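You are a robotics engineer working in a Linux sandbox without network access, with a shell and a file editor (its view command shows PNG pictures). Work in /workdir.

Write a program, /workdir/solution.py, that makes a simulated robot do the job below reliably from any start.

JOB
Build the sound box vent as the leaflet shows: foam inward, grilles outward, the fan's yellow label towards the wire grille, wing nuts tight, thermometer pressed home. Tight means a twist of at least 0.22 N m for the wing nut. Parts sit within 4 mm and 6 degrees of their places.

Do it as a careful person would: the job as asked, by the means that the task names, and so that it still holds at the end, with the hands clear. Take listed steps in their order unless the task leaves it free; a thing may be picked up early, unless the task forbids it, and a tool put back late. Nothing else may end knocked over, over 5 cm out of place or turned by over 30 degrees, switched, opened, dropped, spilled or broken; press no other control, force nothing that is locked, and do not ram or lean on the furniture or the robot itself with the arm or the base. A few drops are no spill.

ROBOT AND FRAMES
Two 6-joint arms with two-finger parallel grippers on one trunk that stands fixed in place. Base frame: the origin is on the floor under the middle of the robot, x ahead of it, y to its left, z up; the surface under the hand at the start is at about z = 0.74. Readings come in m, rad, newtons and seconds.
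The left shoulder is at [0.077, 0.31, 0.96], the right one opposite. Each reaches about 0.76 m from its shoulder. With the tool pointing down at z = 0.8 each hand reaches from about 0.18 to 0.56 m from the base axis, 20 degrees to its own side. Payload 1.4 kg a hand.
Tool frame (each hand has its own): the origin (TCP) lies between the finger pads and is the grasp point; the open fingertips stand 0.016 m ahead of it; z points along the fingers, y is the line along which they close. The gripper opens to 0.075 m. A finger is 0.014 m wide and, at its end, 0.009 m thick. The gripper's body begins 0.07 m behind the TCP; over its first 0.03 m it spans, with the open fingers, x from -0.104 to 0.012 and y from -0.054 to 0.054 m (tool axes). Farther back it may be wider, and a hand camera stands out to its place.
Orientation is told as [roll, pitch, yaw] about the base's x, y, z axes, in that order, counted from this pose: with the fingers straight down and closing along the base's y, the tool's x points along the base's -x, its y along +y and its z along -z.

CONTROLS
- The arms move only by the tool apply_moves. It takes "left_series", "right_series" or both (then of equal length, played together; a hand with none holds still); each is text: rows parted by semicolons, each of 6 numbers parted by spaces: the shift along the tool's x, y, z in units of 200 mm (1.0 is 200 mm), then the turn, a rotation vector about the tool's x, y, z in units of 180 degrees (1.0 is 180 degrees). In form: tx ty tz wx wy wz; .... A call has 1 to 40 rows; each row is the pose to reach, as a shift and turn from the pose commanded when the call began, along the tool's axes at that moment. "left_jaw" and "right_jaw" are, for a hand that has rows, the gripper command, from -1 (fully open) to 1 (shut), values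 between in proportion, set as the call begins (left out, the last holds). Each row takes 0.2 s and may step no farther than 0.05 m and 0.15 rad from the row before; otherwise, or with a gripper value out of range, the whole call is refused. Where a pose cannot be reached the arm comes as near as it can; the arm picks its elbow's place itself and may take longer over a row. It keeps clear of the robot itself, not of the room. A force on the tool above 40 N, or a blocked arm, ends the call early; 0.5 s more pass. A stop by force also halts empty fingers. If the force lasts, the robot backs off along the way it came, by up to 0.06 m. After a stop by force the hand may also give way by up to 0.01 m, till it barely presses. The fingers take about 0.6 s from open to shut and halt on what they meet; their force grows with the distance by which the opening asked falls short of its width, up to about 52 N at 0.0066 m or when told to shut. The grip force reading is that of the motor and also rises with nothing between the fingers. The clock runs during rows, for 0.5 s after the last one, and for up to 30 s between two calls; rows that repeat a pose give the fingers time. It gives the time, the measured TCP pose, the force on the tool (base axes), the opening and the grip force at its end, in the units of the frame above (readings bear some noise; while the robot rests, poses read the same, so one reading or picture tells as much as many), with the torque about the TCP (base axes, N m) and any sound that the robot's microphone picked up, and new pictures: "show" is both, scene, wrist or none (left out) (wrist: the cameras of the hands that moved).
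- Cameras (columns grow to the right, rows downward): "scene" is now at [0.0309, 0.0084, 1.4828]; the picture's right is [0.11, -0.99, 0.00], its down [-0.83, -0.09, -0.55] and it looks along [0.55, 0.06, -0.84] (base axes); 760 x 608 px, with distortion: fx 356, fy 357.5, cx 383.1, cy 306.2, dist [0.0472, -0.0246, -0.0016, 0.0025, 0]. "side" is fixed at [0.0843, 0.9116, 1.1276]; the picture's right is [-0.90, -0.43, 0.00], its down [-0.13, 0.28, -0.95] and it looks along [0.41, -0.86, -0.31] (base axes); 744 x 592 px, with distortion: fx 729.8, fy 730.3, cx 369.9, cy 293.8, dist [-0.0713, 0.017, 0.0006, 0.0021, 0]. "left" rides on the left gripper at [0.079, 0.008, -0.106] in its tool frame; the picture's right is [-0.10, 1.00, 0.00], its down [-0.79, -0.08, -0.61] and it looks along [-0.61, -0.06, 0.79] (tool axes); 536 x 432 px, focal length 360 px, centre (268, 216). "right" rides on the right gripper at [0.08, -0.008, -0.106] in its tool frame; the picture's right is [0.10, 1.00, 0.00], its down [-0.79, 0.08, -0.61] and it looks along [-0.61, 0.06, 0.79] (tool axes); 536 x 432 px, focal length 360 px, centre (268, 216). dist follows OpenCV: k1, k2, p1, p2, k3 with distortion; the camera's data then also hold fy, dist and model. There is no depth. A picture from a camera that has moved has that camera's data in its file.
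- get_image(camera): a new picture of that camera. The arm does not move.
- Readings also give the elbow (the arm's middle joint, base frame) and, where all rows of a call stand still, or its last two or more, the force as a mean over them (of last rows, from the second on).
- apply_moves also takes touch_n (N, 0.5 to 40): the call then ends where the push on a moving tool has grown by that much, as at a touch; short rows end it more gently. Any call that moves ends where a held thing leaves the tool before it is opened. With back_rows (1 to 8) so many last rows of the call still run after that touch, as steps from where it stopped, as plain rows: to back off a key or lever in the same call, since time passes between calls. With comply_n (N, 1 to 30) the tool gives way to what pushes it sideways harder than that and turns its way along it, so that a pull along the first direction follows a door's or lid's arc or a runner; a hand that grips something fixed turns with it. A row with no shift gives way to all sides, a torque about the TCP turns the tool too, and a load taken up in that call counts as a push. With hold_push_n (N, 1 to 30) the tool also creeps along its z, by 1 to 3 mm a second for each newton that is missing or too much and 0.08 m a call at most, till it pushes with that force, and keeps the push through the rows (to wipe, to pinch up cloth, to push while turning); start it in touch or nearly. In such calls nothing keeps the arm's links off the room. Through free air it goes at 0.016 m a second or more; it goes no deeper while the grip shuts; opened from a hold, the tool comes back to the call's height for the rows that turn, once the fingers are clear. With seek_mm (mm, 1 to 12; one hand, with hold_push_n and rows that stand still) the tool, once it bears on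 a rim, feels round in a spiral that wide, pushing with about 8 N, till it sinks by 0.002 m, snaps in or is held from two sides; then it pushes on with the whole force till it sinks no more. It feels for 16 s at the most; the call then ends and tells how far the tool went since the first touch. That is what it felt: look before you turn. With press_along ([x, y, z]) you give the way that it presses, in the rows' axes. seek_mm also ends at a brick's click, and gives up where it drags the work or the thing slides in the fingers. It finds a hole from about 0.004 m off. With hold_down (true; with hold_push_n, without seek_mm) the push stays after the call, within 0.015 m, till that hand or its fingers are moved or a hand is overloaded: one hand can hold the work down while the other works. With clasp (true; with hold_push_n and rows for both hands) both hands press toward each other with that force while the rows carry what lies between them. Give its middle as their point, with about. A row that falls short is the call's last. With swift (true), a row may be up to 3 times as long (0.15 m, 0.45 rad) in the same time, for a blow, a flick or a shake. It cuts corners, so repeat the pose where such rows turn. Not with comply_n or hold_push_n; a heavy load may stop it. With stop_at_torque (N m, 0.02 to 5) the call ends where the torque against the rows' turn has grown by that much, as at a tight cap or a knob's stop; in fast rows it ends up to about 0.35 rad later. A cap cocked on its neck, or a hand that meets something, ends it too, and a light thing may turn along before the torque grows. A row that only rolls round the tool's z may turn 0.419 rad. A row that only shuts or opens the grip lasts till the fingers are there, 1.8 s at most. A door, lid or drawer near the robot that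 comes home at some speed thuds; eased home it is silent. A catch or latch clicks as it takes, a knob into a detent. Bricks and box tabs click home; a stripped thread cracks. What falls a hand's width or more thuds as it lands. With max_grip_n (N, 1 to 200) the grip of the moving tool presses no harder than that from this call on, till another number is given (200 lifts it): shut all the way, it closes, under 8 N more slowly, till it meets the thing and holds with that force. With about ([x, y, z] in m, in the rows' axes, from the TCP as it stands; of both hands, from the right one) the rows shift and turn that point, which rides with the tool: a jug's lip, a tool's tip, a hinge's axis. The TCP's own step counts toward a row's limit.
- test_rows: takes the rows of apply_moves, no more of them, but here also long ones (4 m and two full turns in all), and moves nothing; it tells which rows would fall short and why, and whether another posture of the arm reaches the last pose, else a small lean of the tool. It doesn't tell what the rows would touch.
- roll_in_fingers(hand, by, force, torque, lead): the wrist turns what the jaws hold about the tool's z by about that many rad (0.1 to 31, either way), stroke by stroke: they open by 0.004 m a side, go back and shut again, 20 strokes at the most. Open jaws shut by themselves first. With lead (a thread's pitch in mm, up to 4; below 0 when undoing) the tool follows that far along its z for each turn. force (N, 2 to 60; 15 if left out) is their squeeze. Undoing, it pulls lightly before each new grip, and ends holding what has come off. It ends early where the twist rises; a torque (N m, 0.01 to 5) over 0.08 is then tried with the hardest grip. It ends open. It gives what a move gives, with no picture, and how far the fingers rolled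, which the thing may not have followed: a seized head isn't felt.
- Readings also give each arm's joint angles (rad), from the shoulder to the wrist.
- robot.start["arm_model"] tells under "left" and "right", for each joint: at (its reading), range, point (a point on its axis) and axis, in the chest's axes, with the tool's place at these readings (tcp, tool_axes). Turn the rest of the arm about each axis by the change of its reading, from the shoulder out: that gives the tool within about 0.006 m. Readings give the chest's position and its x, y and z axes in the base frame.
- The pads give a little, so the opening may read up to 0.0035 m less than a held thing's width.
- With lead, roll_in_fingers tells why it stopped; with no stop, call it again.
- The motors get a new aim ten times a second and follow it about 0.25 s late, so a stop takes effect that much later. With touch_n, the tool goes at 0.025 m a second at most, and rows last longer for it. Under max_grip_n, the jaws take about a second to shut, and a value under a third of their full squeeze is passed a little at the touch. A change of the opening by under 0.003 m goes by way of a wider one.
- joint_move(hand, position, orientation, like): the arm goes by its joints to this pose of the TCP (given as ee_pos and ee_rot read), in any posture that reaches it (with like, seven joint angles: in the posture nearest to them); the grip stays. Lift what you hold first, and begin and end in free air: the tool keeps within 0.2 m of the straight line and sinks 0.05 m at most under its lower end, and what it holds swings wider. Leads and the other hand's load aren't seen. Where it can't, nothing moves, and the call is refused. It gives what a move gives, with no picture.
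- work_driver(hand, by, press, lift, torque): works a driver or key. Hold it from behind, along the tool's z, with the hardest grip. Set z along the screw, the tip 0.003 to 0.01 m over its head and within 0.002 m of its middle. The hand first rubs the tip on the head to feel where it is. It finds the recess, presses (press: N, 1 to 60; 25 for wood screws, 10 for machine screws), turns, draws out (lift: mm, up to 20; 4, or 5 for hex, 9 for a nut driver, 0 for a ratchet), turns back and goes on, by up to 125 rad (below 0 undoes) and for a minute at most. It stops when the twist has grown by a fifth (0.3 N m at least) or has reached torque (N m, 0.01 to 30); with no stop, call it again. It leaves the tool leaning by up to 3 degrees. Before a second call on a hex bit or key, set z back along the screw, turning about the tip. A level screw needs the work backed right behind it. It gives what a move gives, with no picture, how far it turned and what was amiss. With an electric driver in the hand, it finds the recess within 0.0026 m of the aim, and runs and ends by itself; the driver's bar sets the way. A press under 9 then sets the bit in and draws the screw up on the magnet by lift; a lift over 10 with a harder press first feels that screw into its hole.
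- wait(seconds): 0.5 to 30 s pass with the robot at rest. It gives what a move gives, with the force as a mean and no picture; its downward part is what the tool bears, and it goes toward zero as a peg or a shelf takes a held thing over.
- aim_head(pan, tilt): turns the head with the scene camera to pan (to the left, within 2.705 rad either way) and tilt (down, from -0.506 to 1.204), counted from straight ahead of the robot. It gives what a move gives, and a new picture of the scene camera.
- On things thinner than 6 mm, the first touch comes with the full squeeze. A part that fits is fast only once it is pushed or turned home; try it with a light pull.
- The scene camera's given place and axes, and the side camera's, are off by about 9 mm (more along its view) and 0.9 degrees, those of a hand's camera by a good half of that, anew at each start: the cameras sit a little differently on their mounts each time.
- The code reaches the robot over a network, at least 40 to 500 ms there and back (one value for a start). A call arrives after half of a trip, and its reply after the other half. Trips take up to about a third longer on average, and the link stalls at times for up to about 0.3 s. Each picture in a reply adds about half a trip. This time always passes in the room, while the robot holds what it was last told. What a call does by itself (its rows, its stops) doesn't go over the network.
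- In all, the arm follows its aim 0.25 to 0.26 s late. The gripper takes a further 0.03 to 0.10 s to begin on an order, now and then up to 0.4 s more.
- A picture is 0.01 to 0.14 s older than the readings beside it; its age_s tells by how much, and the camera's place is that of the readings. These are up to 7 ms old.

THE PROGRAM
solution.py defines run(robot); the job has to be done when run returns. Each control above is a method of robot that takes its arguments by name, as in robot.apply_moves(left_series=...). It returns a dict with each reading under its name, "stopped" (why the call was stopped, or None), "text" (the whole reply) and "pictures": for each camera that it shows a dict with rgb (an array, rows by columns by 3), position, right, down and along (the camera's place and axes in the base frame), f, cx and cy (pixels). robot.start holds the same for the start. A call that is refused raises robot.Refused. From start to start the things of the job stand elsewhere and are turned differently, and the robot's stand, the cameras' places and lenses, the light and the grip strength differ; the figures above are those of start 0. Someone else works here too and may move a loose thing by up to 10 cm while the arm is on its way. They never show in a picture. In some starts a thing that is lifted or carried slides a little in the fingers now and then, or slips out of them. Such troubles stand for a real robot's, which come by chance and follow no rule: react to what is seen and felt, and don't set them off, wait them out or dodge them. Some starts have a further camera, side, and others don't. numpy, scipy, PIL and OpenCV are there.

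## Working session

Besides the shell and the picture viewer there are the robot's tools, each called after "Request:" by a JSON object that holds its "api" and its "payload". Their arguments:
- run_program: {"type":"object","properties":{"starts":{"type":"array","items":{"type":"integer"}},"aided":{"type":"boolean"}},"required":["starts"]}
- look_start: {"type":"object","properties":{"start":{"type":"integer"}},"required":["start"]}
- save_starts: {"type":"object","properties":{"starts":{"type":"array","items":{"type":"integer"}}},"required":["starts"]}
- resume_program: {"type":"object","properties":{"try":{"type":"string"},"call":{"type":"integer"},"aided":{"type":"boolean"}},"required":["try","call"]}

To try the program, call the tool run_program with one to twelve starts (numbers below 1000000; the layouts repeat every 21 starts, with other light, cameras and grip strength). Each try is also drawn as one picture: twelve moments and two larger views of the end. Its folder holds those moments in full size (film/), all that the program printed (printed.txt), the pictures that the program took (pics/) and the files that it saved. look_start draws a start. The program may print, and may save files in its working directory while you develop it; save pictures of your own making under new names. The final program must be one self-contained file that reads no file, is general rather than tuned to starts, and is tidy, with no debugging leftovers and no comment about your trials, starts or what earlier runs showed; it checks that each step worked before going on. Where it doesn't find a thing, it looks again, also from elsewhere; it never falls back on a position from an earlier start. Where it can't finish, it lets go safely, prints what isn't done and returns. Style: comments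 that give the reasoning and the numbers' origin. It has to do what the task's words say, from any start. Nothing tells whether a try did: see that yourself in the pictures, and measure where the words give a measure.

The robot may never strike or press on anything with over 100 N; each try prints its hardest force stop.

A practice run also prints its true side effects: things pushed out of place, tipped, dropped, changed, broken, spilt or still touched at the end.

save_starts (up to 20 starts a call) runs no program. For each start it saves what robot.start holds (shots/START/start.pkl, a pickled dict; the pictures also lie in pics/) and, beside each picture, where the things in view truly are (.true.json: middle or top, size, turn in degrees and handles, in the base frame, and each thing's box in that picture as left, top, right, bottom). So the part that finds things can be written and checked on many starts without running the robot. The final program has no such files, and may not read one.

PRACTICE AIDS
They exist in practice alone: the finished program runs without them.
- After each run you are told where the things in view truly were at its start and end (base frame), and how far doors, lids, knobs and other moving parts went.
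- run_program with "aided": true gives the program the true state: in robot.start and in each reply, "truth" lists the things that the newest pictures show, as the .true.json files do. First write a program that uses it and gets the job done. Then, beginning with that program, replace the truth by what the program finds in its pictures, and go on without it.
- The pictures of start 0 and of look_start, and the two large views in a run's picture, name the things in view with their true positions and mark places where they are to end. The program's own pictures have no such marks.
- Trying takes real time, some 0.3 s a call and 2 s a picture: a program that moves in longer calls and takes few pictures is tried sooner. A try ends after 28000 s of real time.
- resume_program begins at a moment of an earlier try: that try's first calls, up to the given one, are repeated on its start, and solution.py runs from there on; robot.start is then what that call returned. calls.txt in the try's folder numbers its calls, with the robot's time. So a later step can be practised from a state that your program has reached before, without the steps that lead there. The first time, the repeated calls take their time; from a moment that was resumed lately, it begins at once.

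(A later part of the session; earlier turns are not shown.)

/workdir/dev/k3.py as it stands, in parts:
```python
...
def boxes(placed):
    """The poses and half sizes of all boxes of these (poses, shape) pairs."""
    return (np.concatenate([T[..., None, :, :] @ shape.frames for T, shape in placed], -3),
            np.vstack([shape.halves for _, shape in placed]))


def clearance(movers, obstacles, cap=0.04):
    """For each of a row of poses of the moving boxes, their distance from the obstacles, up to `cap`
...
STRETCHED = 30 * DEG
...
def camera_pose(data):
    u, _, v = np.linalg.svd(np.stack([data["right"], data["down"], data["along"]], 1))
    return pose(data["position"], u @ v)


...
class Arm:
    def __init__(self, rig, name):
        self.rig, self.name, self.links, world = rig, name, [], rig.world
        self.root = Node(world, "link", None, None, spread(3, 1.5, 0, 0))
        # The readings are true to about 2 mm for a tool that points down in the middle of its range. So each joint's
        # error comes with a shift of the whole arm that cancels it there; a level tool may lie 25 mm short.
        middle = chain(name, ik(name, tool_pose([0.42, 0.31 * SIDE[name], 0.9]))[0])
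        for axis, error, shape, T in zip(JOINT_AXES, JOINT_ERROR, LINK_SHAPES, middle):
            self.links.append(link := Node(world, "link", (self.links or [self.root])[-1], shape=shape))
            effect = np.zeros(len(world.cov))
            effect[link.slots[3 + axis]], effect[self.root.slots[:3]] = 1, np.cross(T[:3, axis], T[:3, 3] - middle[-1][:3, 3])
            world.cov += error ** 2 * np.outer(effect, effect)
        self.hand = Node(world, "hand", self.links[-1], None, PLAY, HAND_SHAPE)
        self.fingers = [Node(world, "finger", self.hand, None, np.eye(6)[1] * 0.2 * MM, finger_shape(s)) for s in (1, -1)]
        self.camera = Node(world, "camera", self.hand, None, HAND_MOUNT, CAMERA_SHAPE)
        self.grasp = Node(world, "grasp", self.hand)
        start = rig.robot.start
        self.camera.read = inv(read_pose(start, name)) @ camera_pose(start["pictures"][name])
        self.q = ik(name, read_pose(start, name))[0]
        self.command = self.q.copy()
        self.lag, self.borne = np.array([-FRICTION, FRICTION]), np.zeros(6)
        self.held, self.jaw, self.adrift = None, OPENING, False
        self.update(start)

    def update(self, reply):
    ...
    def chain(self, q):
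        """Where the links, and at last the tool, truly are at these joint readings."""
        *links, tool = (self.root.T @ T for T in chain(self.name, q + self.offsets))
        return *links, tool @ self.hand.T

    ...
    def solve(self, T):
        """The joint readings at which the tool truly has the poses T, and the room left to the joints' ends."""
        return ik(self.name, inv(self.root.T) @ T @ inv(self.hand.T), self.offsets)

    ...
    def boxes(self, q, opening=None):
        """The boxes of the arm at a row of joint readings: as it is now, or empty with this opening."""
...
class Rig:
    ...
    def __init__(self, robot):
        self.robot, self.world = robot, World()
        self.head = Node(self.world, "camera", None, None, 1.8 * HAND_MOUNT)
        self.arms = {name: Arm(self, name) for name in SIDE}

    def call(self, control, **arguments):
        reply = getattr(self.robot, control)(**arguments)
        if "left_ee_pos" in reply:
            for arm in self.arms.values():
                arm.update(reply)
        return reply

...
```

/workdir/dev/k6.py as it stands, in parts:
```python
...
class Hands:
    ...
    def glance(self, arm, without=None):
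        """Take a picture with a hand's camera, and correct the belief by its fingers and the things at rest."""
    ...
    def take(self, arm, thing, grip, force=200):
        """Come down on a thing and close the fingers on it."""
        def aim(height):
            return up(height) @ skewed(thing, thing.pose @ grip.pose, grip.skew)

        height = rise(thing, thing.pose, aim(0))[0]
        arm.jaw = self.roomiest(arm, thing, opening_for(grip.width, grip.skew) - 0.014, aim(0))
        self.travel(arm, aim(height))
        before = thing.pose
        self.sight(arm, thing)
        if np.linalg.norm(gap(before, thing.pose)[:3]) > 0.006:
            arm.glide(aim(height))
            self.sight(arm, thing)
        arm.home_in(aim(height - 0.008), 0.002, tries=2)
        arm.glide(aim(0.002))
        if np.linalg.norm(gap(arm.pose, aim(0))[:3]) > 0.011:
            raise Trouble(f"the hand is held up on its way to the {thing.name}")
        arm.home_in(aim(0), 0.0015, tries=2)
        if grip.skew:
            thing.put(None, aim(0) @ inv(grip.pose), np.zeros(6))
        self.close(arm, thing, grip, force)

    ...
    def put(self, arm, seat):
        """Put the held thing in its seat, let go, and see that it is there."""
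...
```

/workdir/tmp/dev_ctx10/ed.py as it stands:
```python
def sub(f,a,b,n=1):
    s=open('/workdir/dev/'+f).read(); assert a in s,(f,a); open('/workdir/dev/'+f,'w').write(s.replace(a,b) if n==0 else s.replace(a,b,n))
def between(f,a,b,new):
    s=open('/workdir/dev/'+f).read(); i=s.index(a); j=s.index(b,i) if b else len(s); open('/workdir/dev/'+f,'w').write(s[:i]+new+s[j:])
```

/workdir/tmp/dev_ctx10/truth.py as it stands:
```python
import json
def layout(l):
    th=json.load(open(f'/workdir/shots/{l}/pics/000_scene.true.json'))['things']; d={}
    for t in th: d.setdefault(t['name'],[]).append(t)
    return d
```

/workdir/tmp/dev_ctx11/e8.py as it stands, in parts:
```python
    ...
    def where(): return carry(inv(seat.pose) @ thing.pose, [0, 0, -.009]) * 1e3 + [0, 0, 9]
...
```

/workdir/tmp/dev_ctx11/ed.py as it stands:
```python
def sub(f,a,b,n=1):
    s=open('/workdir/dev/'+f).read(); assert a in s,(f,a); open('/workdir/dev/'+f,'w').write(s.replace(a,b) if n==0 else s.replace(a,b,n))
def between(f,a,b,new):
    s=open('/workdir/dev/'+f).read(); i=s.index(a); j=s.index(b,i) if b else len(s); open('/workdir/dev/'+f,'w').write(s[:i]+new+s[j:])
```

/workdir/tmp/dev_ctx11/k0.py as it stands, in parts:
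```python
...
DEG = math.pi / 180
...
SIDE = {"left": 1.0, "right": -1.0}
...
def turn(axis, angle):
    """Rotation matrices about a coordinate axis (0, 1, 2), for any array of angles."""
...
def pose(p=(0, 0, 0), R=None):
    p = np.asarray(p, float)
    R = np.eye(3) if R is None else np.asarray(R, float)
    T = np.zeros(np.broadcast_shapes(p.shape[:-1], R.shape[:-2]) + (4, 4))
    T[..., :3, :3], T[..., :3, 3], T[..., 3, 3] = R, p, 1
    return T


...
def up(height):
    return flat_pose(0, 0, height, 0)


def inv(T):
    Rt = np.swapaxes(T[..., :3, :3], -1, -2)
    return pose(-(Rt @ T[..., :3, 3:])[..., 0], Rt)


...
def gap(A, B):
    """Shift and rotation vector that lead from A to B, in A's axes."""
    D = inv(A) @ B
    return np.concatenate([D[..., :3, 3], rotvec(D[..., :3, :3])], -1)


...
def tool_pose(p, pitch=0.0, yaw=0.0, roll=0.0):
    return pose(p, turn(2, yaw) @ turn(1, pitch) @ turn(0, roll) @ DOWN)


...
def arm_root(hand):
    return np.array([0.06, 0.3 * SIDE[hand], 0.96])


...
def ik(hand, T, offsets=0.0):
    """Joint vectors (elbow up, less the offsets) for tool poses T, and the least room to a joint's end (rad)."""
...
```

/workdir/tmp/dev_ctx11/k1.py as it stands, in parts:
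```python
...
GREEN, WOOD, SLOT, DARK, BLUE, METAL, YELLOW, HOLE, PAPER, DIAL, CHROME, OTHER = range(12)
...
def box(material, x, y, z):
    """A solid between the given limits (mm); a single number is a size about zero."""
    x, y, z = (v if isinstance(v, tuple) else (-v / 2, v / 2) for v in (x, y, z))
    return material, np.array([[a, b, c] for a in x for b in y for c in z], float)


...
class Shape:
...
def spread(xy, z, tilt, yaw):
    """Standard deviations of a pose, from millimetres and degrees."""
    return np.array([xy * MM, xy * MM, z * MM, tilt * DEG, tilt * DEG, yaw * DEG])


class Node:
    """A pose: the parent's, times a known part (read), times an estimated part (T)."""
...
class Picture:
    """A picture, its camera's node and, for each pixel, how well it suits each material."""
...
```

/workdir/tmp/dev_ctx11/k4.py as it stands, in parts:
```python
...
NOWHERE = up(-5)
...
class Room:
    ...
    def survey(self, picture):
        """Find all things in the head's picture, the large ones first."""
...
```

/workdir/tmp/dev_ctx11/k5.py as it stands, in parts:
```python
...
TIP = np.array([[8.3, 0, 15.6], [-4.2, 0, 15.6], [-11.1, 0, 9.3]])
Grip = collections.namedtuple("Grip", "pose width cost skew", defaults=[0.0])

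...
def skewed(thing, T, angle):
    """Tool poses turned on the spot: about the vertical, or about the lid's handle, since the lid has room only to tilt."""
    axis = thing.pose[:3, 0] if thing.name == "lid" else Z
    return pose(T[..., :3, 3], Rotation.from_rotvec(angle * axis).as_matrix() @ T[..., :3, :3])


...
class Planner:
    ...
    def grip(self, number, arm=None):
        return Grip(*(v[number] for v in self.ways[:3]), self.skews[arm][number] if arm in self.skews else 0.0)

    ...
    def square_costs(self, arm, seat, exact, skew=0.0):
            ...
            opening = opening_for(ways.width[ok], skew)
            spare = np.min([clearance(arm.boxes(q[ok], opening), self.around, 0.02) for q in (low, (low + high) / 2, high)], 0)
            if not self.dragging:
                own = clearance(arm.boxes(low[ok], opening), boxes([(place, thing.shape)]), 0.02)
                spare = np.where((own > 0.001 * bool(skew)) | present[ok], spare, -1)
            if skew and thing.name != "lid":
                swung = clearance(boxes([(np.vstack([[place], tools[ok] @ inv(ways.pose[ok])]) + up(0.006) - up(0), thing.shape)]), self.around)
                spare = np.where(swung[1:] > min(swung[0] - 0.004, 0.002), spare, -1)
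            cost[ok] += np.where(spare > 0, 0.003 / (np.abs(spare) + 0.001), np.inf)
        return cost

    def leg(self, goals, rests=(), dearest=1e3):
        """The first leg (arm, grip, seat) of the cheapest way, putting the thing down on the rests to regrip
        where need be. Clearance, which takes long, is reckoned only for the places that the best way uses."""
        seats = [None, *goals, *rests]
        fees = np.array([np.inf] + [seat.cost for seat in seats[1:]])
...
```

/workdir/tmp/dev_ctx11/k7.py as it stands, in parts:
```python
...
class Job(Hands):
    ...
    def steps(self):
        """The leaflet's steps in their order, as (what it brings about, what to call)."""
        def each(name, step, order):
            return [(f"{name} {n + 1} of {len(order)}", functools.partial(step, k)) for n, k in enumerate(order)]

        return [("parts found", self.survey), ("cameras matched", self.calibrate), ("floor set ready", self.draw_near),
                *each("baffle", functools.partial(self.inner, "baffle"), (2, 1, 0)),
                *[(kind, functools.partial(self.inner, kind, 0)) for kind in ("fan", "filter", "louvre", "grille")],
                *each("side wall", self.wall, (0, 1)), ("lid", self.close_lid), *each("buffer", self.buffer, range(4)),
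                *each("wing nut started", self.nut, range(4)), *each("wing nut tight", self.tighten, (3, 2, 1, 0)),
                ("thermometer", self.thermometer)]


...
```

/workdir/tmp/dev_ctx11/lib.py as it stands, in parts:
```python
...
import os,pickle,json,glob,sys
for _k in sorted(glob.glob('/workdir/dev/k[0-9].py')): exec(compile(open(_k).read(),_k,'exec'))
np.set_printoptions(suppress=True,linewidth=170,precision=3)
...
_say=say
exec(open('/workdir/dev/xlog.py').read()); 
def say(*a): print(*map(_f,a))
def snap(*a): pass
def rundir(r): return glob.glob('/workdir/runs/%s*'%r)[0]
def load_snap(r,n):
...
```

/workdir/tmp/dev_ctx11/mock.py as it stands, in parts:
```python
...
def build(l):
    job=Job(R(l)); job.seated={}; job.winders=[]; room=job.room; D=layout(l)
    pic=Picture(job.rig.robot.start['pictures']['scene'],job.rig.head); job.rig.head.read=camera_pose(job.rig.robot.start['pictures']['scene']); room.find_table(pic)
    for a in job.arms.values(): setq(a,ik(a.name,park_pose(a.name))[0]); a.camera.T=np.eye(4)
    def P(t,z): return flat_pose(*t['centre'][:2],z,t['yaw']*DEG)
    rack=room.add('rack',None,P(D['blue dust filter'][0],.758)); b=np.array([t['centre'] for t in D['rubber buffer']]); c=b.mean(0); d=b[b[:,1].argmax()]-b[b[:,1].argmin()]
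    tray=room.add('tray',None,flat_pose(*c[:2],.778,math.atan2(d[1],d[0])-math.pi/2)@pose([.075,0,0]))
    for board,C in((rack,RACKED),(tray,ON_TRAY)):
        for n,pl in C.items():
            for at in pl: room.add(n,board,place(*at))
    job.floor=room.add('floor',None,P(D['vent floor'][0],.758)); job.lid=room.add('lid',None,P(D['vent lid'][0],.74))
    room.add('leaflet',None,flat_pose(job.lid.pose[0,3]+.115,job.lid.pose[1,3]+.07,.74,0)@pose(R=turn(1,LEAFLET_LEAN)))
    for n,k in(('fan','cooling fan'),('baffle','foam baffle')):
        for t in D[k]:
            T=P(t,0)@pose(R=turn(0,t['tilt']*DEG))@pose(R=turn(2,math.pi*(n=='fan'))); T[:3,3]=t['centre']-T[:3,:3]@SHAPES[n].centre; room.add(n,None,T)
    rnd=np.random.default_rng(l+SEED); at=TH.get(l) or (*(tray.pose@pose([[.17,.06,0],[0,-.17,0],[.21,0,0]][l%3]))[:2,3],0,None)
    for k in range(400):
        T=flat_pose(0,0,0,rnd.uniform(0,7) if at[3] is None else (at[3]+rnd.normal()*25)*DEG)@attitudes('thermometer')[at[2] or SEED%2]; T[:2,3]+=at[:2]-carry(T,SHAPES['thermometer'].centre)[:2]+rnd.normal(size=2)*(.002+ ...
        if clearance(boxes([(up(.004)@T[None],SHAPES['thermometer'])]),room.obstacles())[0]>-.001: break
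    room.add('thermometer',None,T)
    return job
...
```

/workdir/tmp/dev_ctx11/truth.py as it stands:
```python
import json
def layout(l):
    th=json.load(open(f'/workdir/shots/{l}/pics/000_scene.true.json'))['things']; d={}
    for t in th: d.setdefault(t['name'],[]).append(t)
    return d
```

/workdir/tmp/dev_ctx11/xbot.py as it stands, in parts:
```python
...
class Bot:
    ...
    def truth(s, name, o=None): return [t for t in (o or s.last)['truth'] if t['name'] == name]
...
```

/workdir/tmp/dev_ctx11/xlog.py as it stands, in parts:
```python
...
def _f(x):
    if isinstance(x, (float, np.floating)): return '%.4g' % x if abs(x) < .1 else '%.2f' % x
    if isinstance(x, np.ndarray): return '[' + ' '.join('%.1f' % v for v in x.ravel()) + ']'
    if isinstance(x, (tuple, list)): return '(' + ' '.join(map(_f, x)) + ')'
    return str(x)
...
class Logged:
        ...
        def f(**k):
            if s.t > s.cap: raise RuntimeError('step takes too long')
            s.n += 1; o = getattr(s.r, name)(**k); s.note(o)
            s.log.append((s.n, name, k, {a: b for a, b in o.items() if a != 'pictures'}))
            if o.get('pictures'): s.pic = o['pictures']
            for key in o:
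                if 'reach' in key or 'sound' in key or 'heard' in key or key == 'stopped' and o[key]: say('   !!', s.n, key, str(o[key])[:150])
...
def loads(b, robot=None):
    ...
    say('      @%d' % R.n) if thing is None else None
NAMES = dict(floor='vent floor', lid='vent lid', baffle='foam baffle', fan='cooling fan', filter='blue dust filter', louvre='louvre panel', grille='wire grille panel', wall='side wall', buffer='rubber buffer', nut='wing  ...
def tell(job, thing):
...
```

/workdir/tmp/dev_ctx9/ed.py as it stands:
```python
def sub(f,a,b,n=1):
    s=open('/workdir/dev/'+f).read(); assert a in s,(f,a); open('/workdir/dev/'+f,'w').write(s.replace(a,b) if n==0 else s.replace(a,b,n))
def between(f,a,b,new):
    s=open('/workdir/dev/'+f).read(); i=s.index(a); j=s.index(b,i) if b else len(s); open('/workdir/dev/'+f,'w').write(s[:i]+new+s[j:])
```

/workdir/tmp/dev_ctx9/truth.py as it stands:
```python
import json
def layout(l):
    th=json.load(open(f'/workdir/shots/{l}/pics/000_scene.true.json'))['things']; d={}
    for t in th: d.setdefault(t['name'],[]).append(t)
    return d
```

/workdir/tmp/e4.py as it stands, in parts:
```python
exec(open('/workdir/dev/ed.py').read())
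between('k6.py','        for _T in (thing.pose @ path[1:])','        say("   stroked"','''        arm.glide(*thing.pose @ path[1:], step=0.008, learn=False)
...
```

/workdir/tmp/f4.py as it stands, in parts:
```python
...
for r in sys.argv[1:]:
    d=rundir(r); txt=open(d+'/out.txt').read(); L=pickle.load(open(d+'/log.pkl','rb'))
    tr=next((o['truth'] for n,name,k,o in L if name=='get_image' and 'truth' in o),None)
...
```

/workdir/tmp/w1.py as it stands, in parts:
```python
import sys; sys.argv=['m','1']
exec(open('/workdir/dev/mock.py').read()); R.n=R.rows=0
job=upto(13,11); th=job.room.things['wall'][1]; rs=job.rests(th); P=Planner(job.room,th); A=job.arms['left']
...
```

```bash
cd /workdir; export OMP_NUM_THREADS=1 OPENBLAS_NUM_THREADS=1; sed -n '/^def hunt/,$p' dev/k1.py | cut -c1-200; cat > tmp/f6.py <<'E'
exec(open('/workdir/dev/lib.py').read())
for r in ('027_start148','023_start108','028_start180'):
    d=rundir(r); ns=sorted(int(f[-7:-4]) for f in glob.glob(d+'/snap*'))
    for n in (ns[0],ns[3],ns[-1]):
        job=loads(pickle.load(open(f'{d}/snap_{n:03d}.pkl','rb'))[2]); w=job.world
        for node in [job.rig.head]+[job.room.things[k][0] for k in('rack','floor','tray','lid')]:
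            s=np.sqrt(np.diag(w.cov)[node.slots]); print(r,n,node.name,_f(s[:3]*1e3),np.round(s[3:]/DEG,2),end=' | ') if node.name=='camera' else print(node.name,_f(s[:2]*1e3),end=' ')
        print()
E
python tmp/f6.py
```

```text
def hunt(world, picture, thing, poses, sigma, keep=3, prior=lambda T: np.zeros(len(T)), twins=()):
    """Find a thing among many guessed poses: rank them by colour, then by edges too; improve the best by
    trial; match the best of those exactly, and last the poses that look nearly the same (twins: groups of
    turns in its own axes). The belief is updated with the best match, whose merit is returned."""
    shape, maps = thing.shape, backdrop(world, picture, thing, poses)
    gain, size, _ = likeness(picture, shape, poses, maps, 4)
    fullest = max(size[gain.argmax()], 30)
    blur = sigma[0] * picture.f[0] / np.linalg.norm(poses[gain.argmax(), :3, 3] - picture.camera.pose[:3, 3])
    poses = poses[np.argsort(-gain - prior(poses) * fullest)[:5000]]

    def worth(T, scale):
        gain, size, _ = likeness(picture, shape, T, maps, 2)
        return gain + 4 * size * edginess(picture, shape, T, maps, int(np.clip(scale * blur, 1, 9)) | 1)

    poses = poses[distinct(shape, poses, worth(poses, 1) + prior(poses) * fullest, 8 * keep)]
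    for scale in (1, 0.7, 0.4, 0.25):
        steps = world.random.normal(size=(len(poses), 30, 6)) * sigma * np.linspace(0, scale, 30)[:, None]
        middles = pose(carry(poses, shape.centre))[:, None]
        near = middles @ nudge(steps.reshape(-1, 6)).reshape(-1, 30, 4, 4) @ inv(middles) @ poses[:, None]
        rank = worth(near.reshape(-1, 4, 4), scale).reshape(-1, 30)
        poses = near[range(len(poses)), rank.argmax(1)]
    start, results = world.save(), []

    def match(T):
        thing.put(None, T, 0.7 * sigma, level=True)
        share = fit(world, picture, [thing], tries=12)
        colour, seen, _ = likeness(picture, shape, thing.pose[None], maps)
        merit = (colour[0] + 4 * (share - 0.25) * seen[0]) / (seen[0] + 0.3 * fullest)
        results.append((merit + prior(thing.pose[None])[0], merit, thing.pose, world.save(), (share, colour[0], seen[0])))
        world.restore(start)

    for k in distinct(shape, poses, rank.max(1) + prior(poses) * fullest, keep):
        match(poses[k])
    for turns in twins:
        for T in max(results, key=lambda result: result[0])[2] @ turns:
            match(T)
    best = max(results, key=lambda result: result[0])
    world.restore(best[3])
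    thing.share = best[4][0]
    world.note = best[4], [round(r[0], 2) for r in results]  # DEV
    return best[1]
027_start148 6 camera [2.5 2.1 1.1] [0.12 0.15 0.18] | rack [1.4 1.3] floor [1.3 1.3] tray [2.0 1.3] lid [1.4 1.4] 
027_start148 13 camera [2.2 1.9 0.9] [0.11 0.14 0.16] | rack [1.3 1.2] floor [1.2 1.2] tray [1.8 1.2] lid [1.4 1.2] 
027_start148 210 camera [1.6 1.7 0.6] [0.11 0.1  0.08] | rack [0.9 0.7] floor [0.6 0.6] tray [0.5 0.5] lid [0.1 0.2] Traceback (most recent call last):
  File "/workdir/tmp/f6.py", line 5, in <module>
    job=loads(pickle.load(open(f'{d}/snap_{n:03d}.pkl','rb'))[2]); w=job.world
                          ~~~~^^^^^^^^^^^^^^^^^^^^^^^^^^^^^^
FileNotFoundError: [Errno 2] No such file or directory: '/workdir/runs/023_start108/snap_002.pkl'
```

```bash
cd /workdir; export OMP_NUM_THREADS=1 OPENBLAS_NUM_THREADS=1; python - <<'E'
exec(open('/workdir/dev/ed.py').read())
sub('k3.py','self.root = Node(world, "link", None, None, spread(3, 1.5, 0, 0))','self.root = Node(world, "link", rig.base, None, spread(2.5, 1.5, 0, 0))')
sub('k3.py','        middle = chain(name, ik(name, tool_pose([0.42, 0.31 * SIDE[name], 0.9]))[0])','        links = chain(name, ik(name, tool_pose([0.42, 0.31 * SIDE[name], 0.9]))[0])')
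sub('k3.py','LINK_SHAPES, middle):','LINK_SHAPES, links):')
sub('k3.py','middle[-1][:3, 3]','links[-1][:3, 3]')
sub('k3.py','(self.root.T @ T for','(self.root.pose @ T for')
sub('k3.py','inv(self.root.T) @ T','inv(self.root.pose) @ T')
sub('k3.py','''        self.arms = {name: Arm(self, name) for name in SIDE}
''','''        # The things are placed as the head first sees them, so its error shows as a shift of both arms.
        self.base = Node(self.world, "link", None, None, spread(10, 0.5, 0.1, 0.8))
        self.arms = {name: Arm(self, name) for name in SIDE}
''')
E
ls runs/030_start220/pics | head -12
cat > tmp/replay.py <<'E'
import sys,glob,pickle,os,re
src=sys.argv[1]
for _k in sorted(glob.glob(src+'/k[0-9].py')): exec(compile(open(_k).read(),_k,'exec'))
exec(open('/workdir/dev/xlog.py').read())
G=[]
def say(*a):
    if 'glance' in a[0]: G.append(a)
def snap(*a): pass
for r in sys.argv[2:]:
    d=glob.glob('/workdir/runs/%s*'%r)[0]; L={n:(name,k,o) for n,name,k,o in pickle.load(open(d+'/log.pkl','rb'))}
    S={}
    for f in sorted(glob.glob(d+'/snap*')):
        cam,data,b=pickle.load(open(f,'rb')); data['rgb']=cv2.imdecode(data['rgb'],1); S[int(f[-7:-4])]=(cam,data)
    import json
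    def pic(n,cam):
        f=sorted(glob.glob(d+'/pics/*_%s.png'%cam))[n]; j=json.load(open(f[:-4]+'.json')); j['rgb']=cv2.imread(f)[...,::-1].copy(); return j
    class Rb:
        pass
    R=Rb(); R.n=0; first=L[1][2]
    R.start=dict(first,pictures={}) 
    st=pickle.load(open('/workdir/shots/%s/start.pkl'%r.split('start')[1],'rb')); R.start=st
    job=Job(R)
    def call(n):
        for m in range(R.n+1,n+1):
            if 'left_ee_pos' in L[m][2]:
                for a in job.arms.values(): a.update(L[m][2])
        R.n=n
    call(4); data=pic(2,'scene'); job.rig.head.read=camera_pose(data); job.room.survey(Picture(data,job.rig.head))
    G.clear(); k=0
    for n,(cam,data) in S.items():
        if cam=='scene': continue
        call(n); arm=job.arms[cam]; k+=1
        if k==5:
            for kind in ('floor','baffle','fan','thermometer'):
                for t in job.room.things[kind]: t.put(None,NOWHERE,np.zeros(6))
        if arm.width<0.025 or k>40: continue
        job.rig.picture=lambda c: Picture(data,arm.camera)
        job.glance(arm)
    print(r,'off',_f(job.arms['left'].offsets/DEG))
    print('   ',' '.join('%s%.0f(%.0f)'%(g[1][0],np.linalg.norm(g[4]),g[3]*10) for g in G if g[3]>.4))
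E
for s in 220 216 148 133 174 180; do ls shots/$s/start.pkl; done
```

```text
000_left.json
000_left.png
000_right.json
000_right.png
000_scene.json
000_scene.png
000_side.json
000_side.png
003_scene.json
003_scene.png
004_scene.json
004_scene.pngls: cannot access 'shots/220/start.pkl': No such file or directory
ls: cannot access 'shots/216/start.pkl': No such file or directory
ls: cannot access 'shots/148/start.pkl': No such file or directory
ls: cannot access 'shots/133/start.pkl': No such file or directory
ls: cannot access 'shots/174/start.pkl': No such file or directory
ls: cannot access 'shots/180/start.pkl': No such file or directory
```

Request:
{"api": "save_starts", "payload": {"starts": [220,216,148,133,180]}}

```text
shots/220: start.pkl, pics/000_scene.true.json, pics/000_right.true.json, pics/000_left.true.json, pics/000_side.true.json
shots/216: start.pkl, pics/000_scene.true.json, pics/000_right.true.json, pics/000_left.true.json, pics/000_side.true.json
shots/148: start.pkl, pics/000_scene.true.json, pics/000_right.true.json, pics/000_left.true.json, pics/000_side.true.json
shots/133: start.pkl, pics/000_scene.true.json, pics/000_right.true.json, pics/000_left.true.json, pics/000_side.true.json
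shots/180: start.pkl, pics/000_scene.true.json, pics/000_right.true.json, pics/000_left.true.json, pics/000_side.true.json
```

```bash
cd /workdir; export OMP_NUM_THREADS=1 OPENBLAS_NUM_THREADS=1; RS="030_start220 030_start216 027_start148 025_start133 028_start180"; (timeout 500 python tmp/replay.py tmp/dev_ctx11 $RS > tmp/r_old.txt 2>&1 &) ; timeout 500 python tmp/replay.py dev $RS > tmp/r_new.txt 2>&1; sleep 5; echo OLD; tail -12 tmp/r_old.txt; echo NEW; tail -12 tmp/r_new.txt
```

```text
OLD
030_start220 off [0.5 -3.3 3.6 -5.1 0.2 0.8]
    r12(8) r2(8) l11(9) l22(8) l17(8) l14(5) l17(7) l16(9) l22(5) l6(5) l14(6) l19(7) l19(7) l22(7) l14(7) l21(6) l10(6)
030_start216 off [0.7 0.3 -0.3 -0.9 -0.3 -1.8]
    r19(8) r13(8) l12(9) l7(8) l7(5) l3(8) l3(4) l8(7) l3(6) l5(5) l10(7) l10(7) l3(8) r14(6)
027_start148 off [-0.6 -0.3 0.7 -0.1 0.4 -1.1]
    r15(8) r6(8) l8(8) l7(8) l4(8) l1(7) l4(6) l3(8) l2(6) l6(7) l5(7) l1(7) l2(8) l6(7) l29(7) l27(7) r5(8) r4(7) r4(8) r2(7)
025_start133 off [0.2 1.5 -1.4 4.0 -0.4 0.3]
    r16(9) r10(7) l7(8) l5(7) r16(7) l6(7) l7(5) l12(8) l7(8) l9(5) l8(7) l6(7) l14(5) l3(5) l6(7) r9(7) l8(7) l6(6) r9(8) r22(4) r20(5) r9(5)
028_start180 off [-2.6 -0.8 0.1 0.3 1.9 5.1]
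    r26(6) r20(6) l27(7) r2(5) r13(7) r14(7) r8(5) r14(7) r9(8) r8(7) r9(8) r6(6) r10(8)
NEW
030_start220 off [-0.2 -0.0 -0.9 -4.9 0.5 1.6]
    r12(8) r2(8) l7(9) l3(8) l2(5) l2(8) l0(5) l5(7) l0(9) l3(6) l5(6) l4(6) l4(7) l4(8) l3(5) l4(7) l6(6) l3(7) l5(8) l4(6) l3(6) l13(7) l1(8) l3(6)
030_start216 off [-0.1 -0.4 0.2 -0.5 -0.2 -0.8]
    r22(8) r6(8) l4(9) l2(8) l6(5) l4(8) l3(5) l3(7) l4(6) l6(5) l2(7) l9(7) l1(8) r4(6)
027_start148 off [-0.1 0.1 0.4 -0.3 0.3 -1.6]
    r14(8) r6(8) l2(8) l4(8) l3(8) l1(7) l1(6) l3(8) l2(7) l2(4) l2(7) l6(7) l3(7) l1(8) l5(7) l31(7) l29(7) r3(8) r2(7) r2(8) r2(7)
025_start133 off [0.3 0.4 0.1 4.2 -0.2 0.3]
    r10(9) r5(7) l15(8) l4(7) r4(7) l3(7) l4(5) l3(8) l3(8) l4(4) l3(7) l4(7) l13(5) l2(5) l2(7) r3(8) l3(7) l3(6) r1(8) l2(4) r9(5) r3(5) r5(5)
028_start180 off [-0.5 -0.3 -0.3 -2.6 1.6 0.7]
    r28(6) r6(6) l15(7) l3(7) r2(6) r2(7) r1(7) r7(5) r4(7) r1(8) r2(7) r4(8) r4(6) r4(8)
```

```bash
cd /workdir; export OMP_NUM_THREADS=1 OPENBLAS_NUM_THREADS=1; python - <<'E'
exec(open('/workdir/dev/ed.py').read())
sub('k5.py','''            cost[ok] += np.where(spare > 0, 0.003 / (np.abs(spare) + 0.001), np.inf)
''','''            cost[ok] += np.where(spare > 0, 0.003 / (np.abs(spare) + 0.001), np.inf)
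            if not seat:
                # From above the thing, the hand's camera should see it past its neighbours.
                eye = (up(lift) @ tools @ arm.camera.read)[ok, :3, 3]
                beam = [(pose(eye + part * (tools[ok, :3, 3] - eye)), BEAM) for part in (0.15, 0.3, 0.45)]
                cost[ok] += 4 * (clearance(boxes(beam), self.around, 0.005) < 0)
''')
sub('k5.py','''Grip = collections''','''BEAM = Shape(box(OTHER, 30, 30, 30))
Grip = collections''')
sub('k6.py','''        def aim(height):
            return up(height) @ skewed(thing, thing.pose @ grip.pose, grip.skew)

        height''','''        def aim(height):
            """Should the thing prove farther off than planned, the fingers rather take a little less of it than stretch the arm."""
            tools = skewed(thing, thing.pose @ grip.pose, grip.skew) @ up(-np.linspace(0, 0.006, 7))
            bent = np.append(arm.solve(tools[:-1])[0][:, 2] > STRETCHED, True)
            return up(height) @ tools[bent.argmax()]

        height''')
sub('k6.py','''        if np.linalg.norm(gap(arm.pose, aim(0))[:3]) > 0.011:''','''        # The shoulder's friction varies by about a degree, which tells the more the farther the hand is out.
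        if np.linalg.norm(gap(arm.pose, aim(0))[:3]) > max(0.011, 0.023 * np.linalg.norm(arm.pose[:3, 3] - arm_root(arm.name))):''')
sub('k6.py','''            thing.put(None, aim(0) @ inv(grip.pose), np.zeros(6))''','''            thing.put(None, skewed(thing, thing.pose @ grip.pose, grip.skew) @ inv(grip.pose), np.zeros(6))''')
s=open('/workdir/dev/mock.py').read()
s=s.replace("a.camera.T=np.eye(4)\n","a.camera.T=np.eye(4); o=float(os.environ.get('OFF',0)); a.links[3].T=pose(R=turn(1,o*DEG)); a.root.T=pose([o*.0042,0,0])\n")
open('/workdir/dev/mock.py','w').write(s)
E
grep -n "^def up" -A4 dev/k0.py; for o in 0 -5.5; do echo OFF $o; OFF=$o ONLY="(2,6)" ./mockall.sh 1 7 8 10 19; grep -h "plan baffle" tmp/mock_{7,8,10,19}.txt | grep -v "^  plan baffle ((left \[0.0 0.0 72.3\]" | cut -c1-220; done
```

```text
50:def up(height):
51-    return flat_pose(0, 0, height, 0)
52-
53-
54-def inv(T):
OFF 0
7 floR bafL bafL bafL bafL [] calls 70 rows 794 cpu 11
8 floR bafL bafL bafL bafL [] calls 70 rows 795 cpu 12
10 floL bafL bafL bafL bafL [] calls 69 rows 757 cpu 10
19 floL bafL bafL bafL bafL [] calls 69 rows 743 cpu 9
  plan baffle ((left [-19.0 0.0 72.3] [0.5 0.0 -0.8] floor391,-26,0)) 4.33 2 0
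  plan baffle ((left [5.1 0.0 84.4] [-1.0 0.0 -0.3] table445,450,160) (left [0.0 0.0 72.3] [-0.1 -0.0 -1.0] floor419,24,180)) 14.72 3 24.00
  plan baffle ((left [0.0 -12.7 83.3] [0.0 0.9 -0.4] table445,450,-20) (left [0.0 0.0 72.3] [0.1 0.0 -1.0] floor419,16,0)) 12.93 3 12.00
  plan baffle ((left [-19.0 0.0 72.3] [0.9 0.0 -0.4] table395,600,0) (left [0.0 0.0 72.3] [0.1 0.0 -1.0] floor379,154,-0)) 12.08 3 -24.00
  plan baffle ((left [-19.0 0.0 72.3] [0.4 0.0 -0.9] floor419,42,-0)) 3.44 2 0
  plan baffle ((left [0.0 12.5 86.1] [0.0 -0.9 -0.4] table445,250,20) (left [0.0 0.0 72.3] [0.1 0.0 -1.0] floor391,-8,-0)) 13.57 3 0
OFF -5.5
7 floR bafL bafL RAKE RAKE [(5, 'the baffle cannot be reached')] calls 44 rows 526 cpu 19
8 floR bafL bafL RAKE RAKE [(5, 'the baffle cannot be reached')] calls 44 rows 524 cpu 21
10 floL bafL bafL bafL bafL [] calls 69 rows 746 cpu 9
19 floL bafL bafL RAKE RAKE [(5, 'the baffle cannot be reached')] calls 43 rows 476 cpu 15
  plan baffle ((left [19.0 0.0 72.3] [-0.4 -0.0 -0.9] floor419,-76,180)) 3.32 2 0
  plan baffle ((left [-19.0 0.0 72.3] [0.6 0.0 -0.8] floor391,-26,0)) 5.07 2 0
  plan baffle ((left [19.0 0.0 72.3] [-0.4 -0.0 -0.9] floor419,-84,180)) 3.42 2 0
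  plan baffle ((left [-22.0 0.0 82.8] [1.0 0.0 -0.3] table395,600,-20) (left [0.0 0.0 72.3] [0.1 0.0 -1.0] floor379,154,-0)) 14.17 3 -24.00
  plan baffle ((left [-19.0 0.0 72.3] [0.4 0.0 -0.9] floor419,42,-0)) 3.79 2 0
```

```bash
cd /workdir; export OMP_NUM_THREADS=1 OPENBLAS_NUM_THREADS=1; grep -h "rake" tmp/mock_{7,8,19}.txt | cut -c1-200; for o in -2.5 -4; do echo OFF $o; OFF=$o ONLY="(5,6)" ./mockall.sh 1 7 8 19 20; grep -h "plan baffle" tmp/mock_{7,8,19,20}.txt | cut -c1-220; done; python - <<'E'
exec(open('/workdir/dev/lib.py').read()); exec(open('/workdir/dev/truth.py').read())
for l in (7,8,10,19,20):
    D=layout(l); b=max(D['foam baffle'],key=lambda t:t['centre'][0]); print(l,b['centre'],b['yaw'],'lid',D['vent lid'][0]['centre'],'grille',D['wire grille panel'][0]['centre'],D['wire grille panel'][0]['yaw'],'floor',D['vent floor'][0]['centre'])
E
```

```text
OFF -2.5
7 bafL bafL [] calls 40 rows 452 cpu 5
8 bafL bafL [] calls 40 rows 459 cpu 5
19 bafL bafL [] calls 39 rows 427 cpu 5
20 bafL bafL [] calls 40 rows 443 cpu 6
  plan baffle ((left [23.0 0.0 84.9] [-0.9 0.0 -0.4] table545,450,140) (left [0.0 0.0 72.3] [-0.4 -0.0 -0.9] floor419,24,180)) 16.09 3 36.00
  plan baffle ((left [0.0 0.0 72.3] [-0.4 -0.0 -0.9] floor419,24,180)) 3.34 2 0
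  plan baffle ((left [0.0 -10.2 85.7] [0.0 0.9 -0.3] table445,450,-20) (left [0.0 0.0 72.3] [0.1 0.0 -1.0] floor419,16,0)) 13.48 3 12.00
  plan baffle ((left [0.0 0.0 72.3] [0.1 0.0 -1.0] floor419,16,0)) 2.74 2 0
  plan baffle ((left [0.0 12.6 85.6] [0.0 -0.9 -0.4] table445,600,100) (left [0.0 0.0 72.3] [0.0 0.0 -1.0] floor391,-8,180)) 17.91 14 12.00
  plan baffle ((left [0.0 0.0 72.3] [0.3 0.0 -1.0] floor391,-8,-0)) 2.98 2 0
  plan baffle ((left [0.0 6.6 76.5] [-0.0 -0.8 -0.6] table445,450,80) (left [0.0 0.0 72.3] [0.1 0.0 -1.0] floor419,14,0)) 8.68 3 0
  plan baffle ((left [0.0 0.0 72.3] [0.1 0.0 -1.0] floor419,14,0)) 2.75 2 0
OFF -4
7 bafL bafL [] calls 40 rows 462 cpu 5
8 bafL bafL [] calls 40 rows 461 cpu 6
19 bafL bafL [] calls 39 rows 411 cpu 6
20 bafL bafL [] calls 40 rows 436 cpu 7
  plan baffle ((left [23.0 0.0 84.9] [-0.9 0.0 -0.4] table445,450,-120) (left [0.0 0.0 72.3] [-0.1 -0.0 -1.0] floor419,24,180)) 16.91 3 36.00
  plan baffle ((left [0.0 0.0 72.3] [-0.1 -0.0 -1.0] floor419,24,180)) 2.75 2 0
  plan baffle ((left [0.0 -10.2 85.7] [0.0 0.9 -0.3] table445,450,-20) (left [0.0 0.0 72.3] [0.1 0.0 -1.0] floor419,16,0)) 16.11 3 12.00
  plan baffle ((left [0.0 0.0 72.3] [0.1 0.0 -1.0] floor419,16,0)) 2.80 2 0
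  plan baffle ((left [0.0 12.6 85.6] [0.0 -0.9 -0.4] table445,250,20) (left [0.0 0.0 72.3] [0.1 0.0 -1.0] floor391,-8,-0)) 19.83 14 12.00
  plan baffle ((left [0.0 0.0 72.3] [0.1 0.0 -1.0] floor391,-8,-0)) 2.72 2 0
  plan baffle ((left [0.0 6.6 76.5] [-0.0 -0.8 -0.6] table445,450,60) (left [0.0 0.0 72.3] [0.3 0.0 -1.0] floor419,14,0)) 8.87 3 0
  plan baffle ((left [0.0 0.0 72.3] [0.3 0.0 -1.0] floor419,14,0)) 2.80 2 0
7 [0.79, 0.237, 0.788] 150.0 lid [0.698, -0.047, 0.755] grille [0.678, 0.173, 0.797] 0.0 floor [0.495, -0.028, 0.807]
8 [0.783, 0.193, 0.788] -102.0 lid [0.699, -0.058, 0.755] grille [0.687, 0.167, 0.797] 1.0 floor [0.484, -0.036, 0.807]
10 [0.781, 0.354, 0.788] 19.0 lid [0.66, 0.121, 0.755] grille [0.628, 0.323, 0.797] 0.0 floor [0.408, 0.112, 0.807]
19 [0.778, 0.342, 0.788] 64.0 lid [0.705, 0.12, 0.755] grille [0.666, 0.346, 0.797] 1.0 floor [0.461, 0.094, 0.807]
20 [0.724, 0.413, 0.788] 103.0 lid [0.692, -0.08, 0.755] grille [0.679, 0.155, 0.797] -2.0 floor [0.475, -0.088, 0.807]
```

```bash
cd /workdir; grep -l "tight" runs/*/out.txt; for r in 022_start87 023_start119 026_start156; do echo $r; grep -B14 -m1 "^   tight" runs/$r/out.txt | cut -c1-170; done; grep -h -i "crack\|strip" runs/*/out.txt | head -3
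```

```text
runs/023_start108/out.txt
runs/023_start119/out.txt
runs/026_start156/out.txt
022_start87
023_start119
   twist 139.50 137.47 1792.80 [-1.9 0.9 -2.8] [1.0 -1.1 7.1] [-4.0 -19.0 25.0] 12.40
   twist 142.00 140.06 1793.80 [-1.7 1.0 -3.0] [2.8 0.1 2.2] [-18.0 24.0 31.0] 12.50
   twist 144.50 142.28 1794.80 [-1.3 0.7 -2.7] [-0.3 0.0 5.1] [-20.0 -47.0 28.0] 12.50
   twist 147.00 145.15 1795.80 [-1.7 1.0 -2.8] [-0.6 0.3 5.7] [-14.0 -14.0 24.0] 12.40
   twist 149.50 147.68 1796.70 [-2.0 0.9 -3.0] [3.6 2.1 0.1] [-8.0 27.0 24.0] 12.50
   twist 152.00 149.96 1797.70 [-1.4 0.3 -2.5] [1.0 -0.2 6.4] [-7.0 -30.0 28.0] 12.50
   twist 154.50 153.07 1798.70 [-1.2 1.2 -2.9] [3.2 -0.3 -0.2] [-15.0 21.0 23.0] 12.50
   twist 157.00 155.06 1799.70 [-0.6 0.6 -2.8] [-0.6 0.0 2.2] [-25.0 -35.0 20.0] 12.40
   twist 159.50 157.87 1800.80 [-1.3 1.1 -2.7] [0.0 0.1 5.6] [-22.0 -9.0 19.0] 12.40
   twist 162.00 160.23 1801.80 [-1.5 1.0 -2.9] [2.9 1.6 -0.8] [-10.0 17.0 30.0] 12.50
   twist 164.50 161.87 1802.80 [-0.8 0.7 -2.7] [-0.4 1.4 3.1] [-29.0 -40.0 36.0] 12.40
   twist 167.00 164.87 1803.70 [-1.1 1.4 -2.7] [3.6 -0.3 0.9] [-15.0 36.0 36.0] 12.50
   twist 169.50 166.52 1804.70 [-1.0 0.9 -2.4] [0.0 0.8 5.8] [-38.0 -26.0 36.0] 12.40
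   twist 172.00 169.68 1805.80 [-1.0 1.4 -2.6] [4.2 -0.5 0.9] [-14.0 34.0 43.0] 12.50
   tight 12 172.00 0.43
026_start156
   twist 12 120.00 117.36 1113.90 [2.6 -1.0 -0.0] [2.7 3.0 0.6] [17.0 10.0 15.0] 19.70
   twist 12 180.00 176.97 1121.60 [3.7 -2.1 0.3] [1.6 2.2 -0.3] [30.0 -9.0 21.0] 19.70
   twist 12 0 1.03 1124.80 [0.1 2.3 -0.4] [1.2 3.1 -0.4] [-1.0 0.0 -1.0] 55.70
   twist 13 2.00 0.35 1126.70 [0.9 1.3 -1.3] [0.8 0.6 4.0] [-3.0 0.0 5.0] 19.70
   twist 13 4.00 2.38 1127.50 [1.0 1.2 -1.3] [0.6 0.1 3.1] [0.0 1.0 11.0] 19.70
   twist 13 6.00 4.27 1128.40 [0.8 1.1 -1.3] [-0.4 -3.7 0.4] [-2.0 -1.0 11.0] 19.70
   twist 13 8.00 6.18 1129.30 [1.2 0.8 -1.5] [-1.3 -2.9 0.0] [1.0 5.0 10.0] 19.70
   twist 13 10.00 7.90 1130.20 [0.9 1.0 -1.4] [-0.9 -5.0 0.9] [1.0 4.0 15.0] 19.70
   twist 13 12.00 10.10 1131.00 [1.2 0.8 -1.4] [-0.7 -3.0 0.0] [5.0 5.0 14.0] 19.70
   twist 13 14.00 12.00 1131.90 [1.0 0.8 -1.4] [-1.9 -3.9 0.0] [3.0 0.0 15.0] 19.70
   twist 13 16.00 13.93 1132.80 [0.6 1.0 -1.2] [-1.5 -3.3 0.2] [7.0 0.0 10.0] 19.70
   twist 13 76.00 73.31 1140.50 [1.1 -0.4 -0.8] [-0.9 -3.1 0.4] [-1.0 4.0 11.0] 19.70
   twist 13 136.00 132.13 1148.20 [1.3 -1.4 -0.4] [3.5 2.6 -0.8] [19.0 11.0 39.0] 19.70
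   twist 13 138.00 133.51 1149.10 [1.5 -1.5 -0.4] [2.7 2.1 0.4] [27.0 7.0 51.0] 19.70
   tight 13 138.00 0.51
```

```bash
cd /workdir; python - <<'E'
exec(open('/workdir/dev/ed.py').read())
sub('k7.py','self.tighten, (3, 2, 1, 0))','self.tighten, (3, 2, 1, 0, 3, 2))')
E
./mk.sh; tail -1 solution.py
```

```text
MODE = 'full'
```

Request:
{"api": "run_program", "payload": {"starts": [239,234]}}

```text
start 239: the program ran to its end; ended at 2171 s after 839 calls; force stops 0; side effects: none; picture: runs/033_start239/film.png
truly, at the start (base frame, m): vent floor middle [0.484, -0.036, 0.807], turned -90.0 degrees; side wall middle [0.566, 0.34, 0.797], turned 1.0 degrees; side wall middle [0.567, 0.285, 0.797], turned 1.0 degrees; foam baffle middle [0.373, 0.241, 0.788], turned 115.0 degrees; foam baffle middle [0.568, 0.224, 0.797], turned 1.0 degrees; foam baffle middle [0.783, 0.193, 0.788], turned -102.0 degrees; louvre panel middle [0.451, 0.164, 0.797], turned 1.0 degrees; wire grille panel middle [0.687, 0.167, 0.797], turned 1.0 degrees; blue dust filter middle [0.569, 0.167, 0.797], turned 1.0 degrees; cooling fan middle [0.535, -0.297, 0.818], turned -91.0 degrees; vent lid middle [0.699, -0.058, 0.755], turned -96.0 degrees; rubber buffer middle [0.431, -0.278, 0.782], turned -95.0 degrees; rubber buffer middle [0.426, -0.333, 0.782], turned -95.0 degrees; rubber buffer middle [0.42, -0.387, 0.782], turned -95.0 degrees; rubber buffer middle [0.415, -0.442, 0.782], turned -95.0 degrees; wing nut middle [0.49, -0.284, 0.787], turned -5.0 degrees
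truly, at the end (base frame, m): vent floor middle [0.405, -0.023, 0.807], turned -91.0 degrees; side wall middle [0.459, -0.025, 0.795], turned 89.0 degrees; side wall middle [0.351, -0.022, 0.795], turned -91.0 degrees; foam baffle middle [0.391, -0.021, 0.795], turned 179.0 degrees; foam baffle middle [0.418, -0.072, 0.795], turned -1.0 degrees; foam baffle middle [0.42, 0.028, 0.795], turned -2.0 degrees; louvre panel middle [0.408, 0.118, 0.795], turned 179.0 degrees; wire grille panel middle [0.402, -0.165, 0.795], turned 0.0 degrees; blue dust filter middle [0.407, 0.076, 0.795], turned -1.0 degrees; cooling fan middle [0.403, -0.122, 0.786], turned -1.0 degrees; vent lid middle [0.406, -0.022, 0.858], turned -91.0 degrees; rubber buffer middle [0.329, -0.16, 0.856], turned 179.0 degrees; rubber buffer middle [0.335, 0.117, 0.856], turned -52.0 degrees; rubber buffer middle [0.475, -0.163, 0.856], turned 178.0 degrees; rubber buffer middle [0.481, 0.113, 0.856], turned 177.0 degrees; wing nut middle [0.329, -0.16, 0.87], turned -48.0 degrees

start 234: the program ran to its end; ended at 2591 s after 1027 calls; force stops 0; side effects: none; picture: runs/033_start234/film.png
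truly, at the start (base frame, m): vent floor middle [0.385, 0.1, 0.807], turned -90.0 degrees; side wall middle [0.479, 0.474, 0.797], turned 0.0 degrees; side wall middle [0.479, 0.419, 0.797], turned 0.0 degrees; foam baffle middle [0.374, 0.359, 0.797], turned 0.0 degrees; foam baffle middle [0.479, 0.359, 0.797], turned 0.0 degrees; foam baffle middle [0.371, 0.603, 0.788], turned 18.0 degrees; louvre panel middle [0.361, 0.301, 0.797], turned 0.0 degrees; wire grille panel middle [0.597, 0.3, 0.797], turned 0.0 degrees; blue dust filter middle [0.479, 0.302, 0.797], turned 0.0 degrees; cooling fan middle [0.439, -0.204, 0.818], turned -77.0 degrees; vent lid middle [0.59, 0.1, 0.755], turned -90.0 degrees; rubber buffer middle [0.321, -0.121, 0.782], turned -90.0 degrees; rubber buffer middle [0.321, -0.176, 0.782], turned -90.0 degrees; rubber buffer middle [0.32, -0.231, 0.782], turned -90.0 degrees; rubber buffer middle [0.32, -0.286, 0.782], turned -90.0 degrees; wing nut middle [0.381, -0.121, 0.787], turned 0.0 degrees
truly, at the end (base frame, m): vent floor middle [0.388, 0.111, 0.807], turned -88.0 degrees; side wall middle [0.442, 0.113, 0.795], turned 92.0 degrees; side wall middle [0.334, 0.11, 0.795], turned -88.0 degrees; foam baffle middle [0.401, 0.163, 0.795], turned 2.0 degrees; foam baffle middle [0.403, 0.063, 0.795], turned 2.0 degrees; foam baffle middle [0.374, 0.112, 0.795], turned 2.0 degrees; louvre panel middle [0.384, 0.252, 0.795], turned -178.0 degrees; wire grille panel middle [0.393, -0.03, 0.795], turned 1.0 degrees; blue dust filter middle [0.385, 0.211, 0.795], turned 2.0 degrees; cooling fan middle [0.391, 0.013, 0.786], turned 2.0 degrees; vent lid middle [0.388, 0.112, 0.858], turned -88.0 degrees; rubber buffer middle [0.32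, -0.029, 0.856], turned 177.0 degrees; rubber buffer middle [0.31, 0.246, 0.856], turned -179.0 degrees; rubber buffer middle [0.465, -0.024, 0.857], turned -179.0 degrees; rubber buffer middle [0.456, 0.252, 0.856], turned -176.0 degrees; wing nut middle [0.319, -0.029, 0.87], turned 132.0 degrees
```

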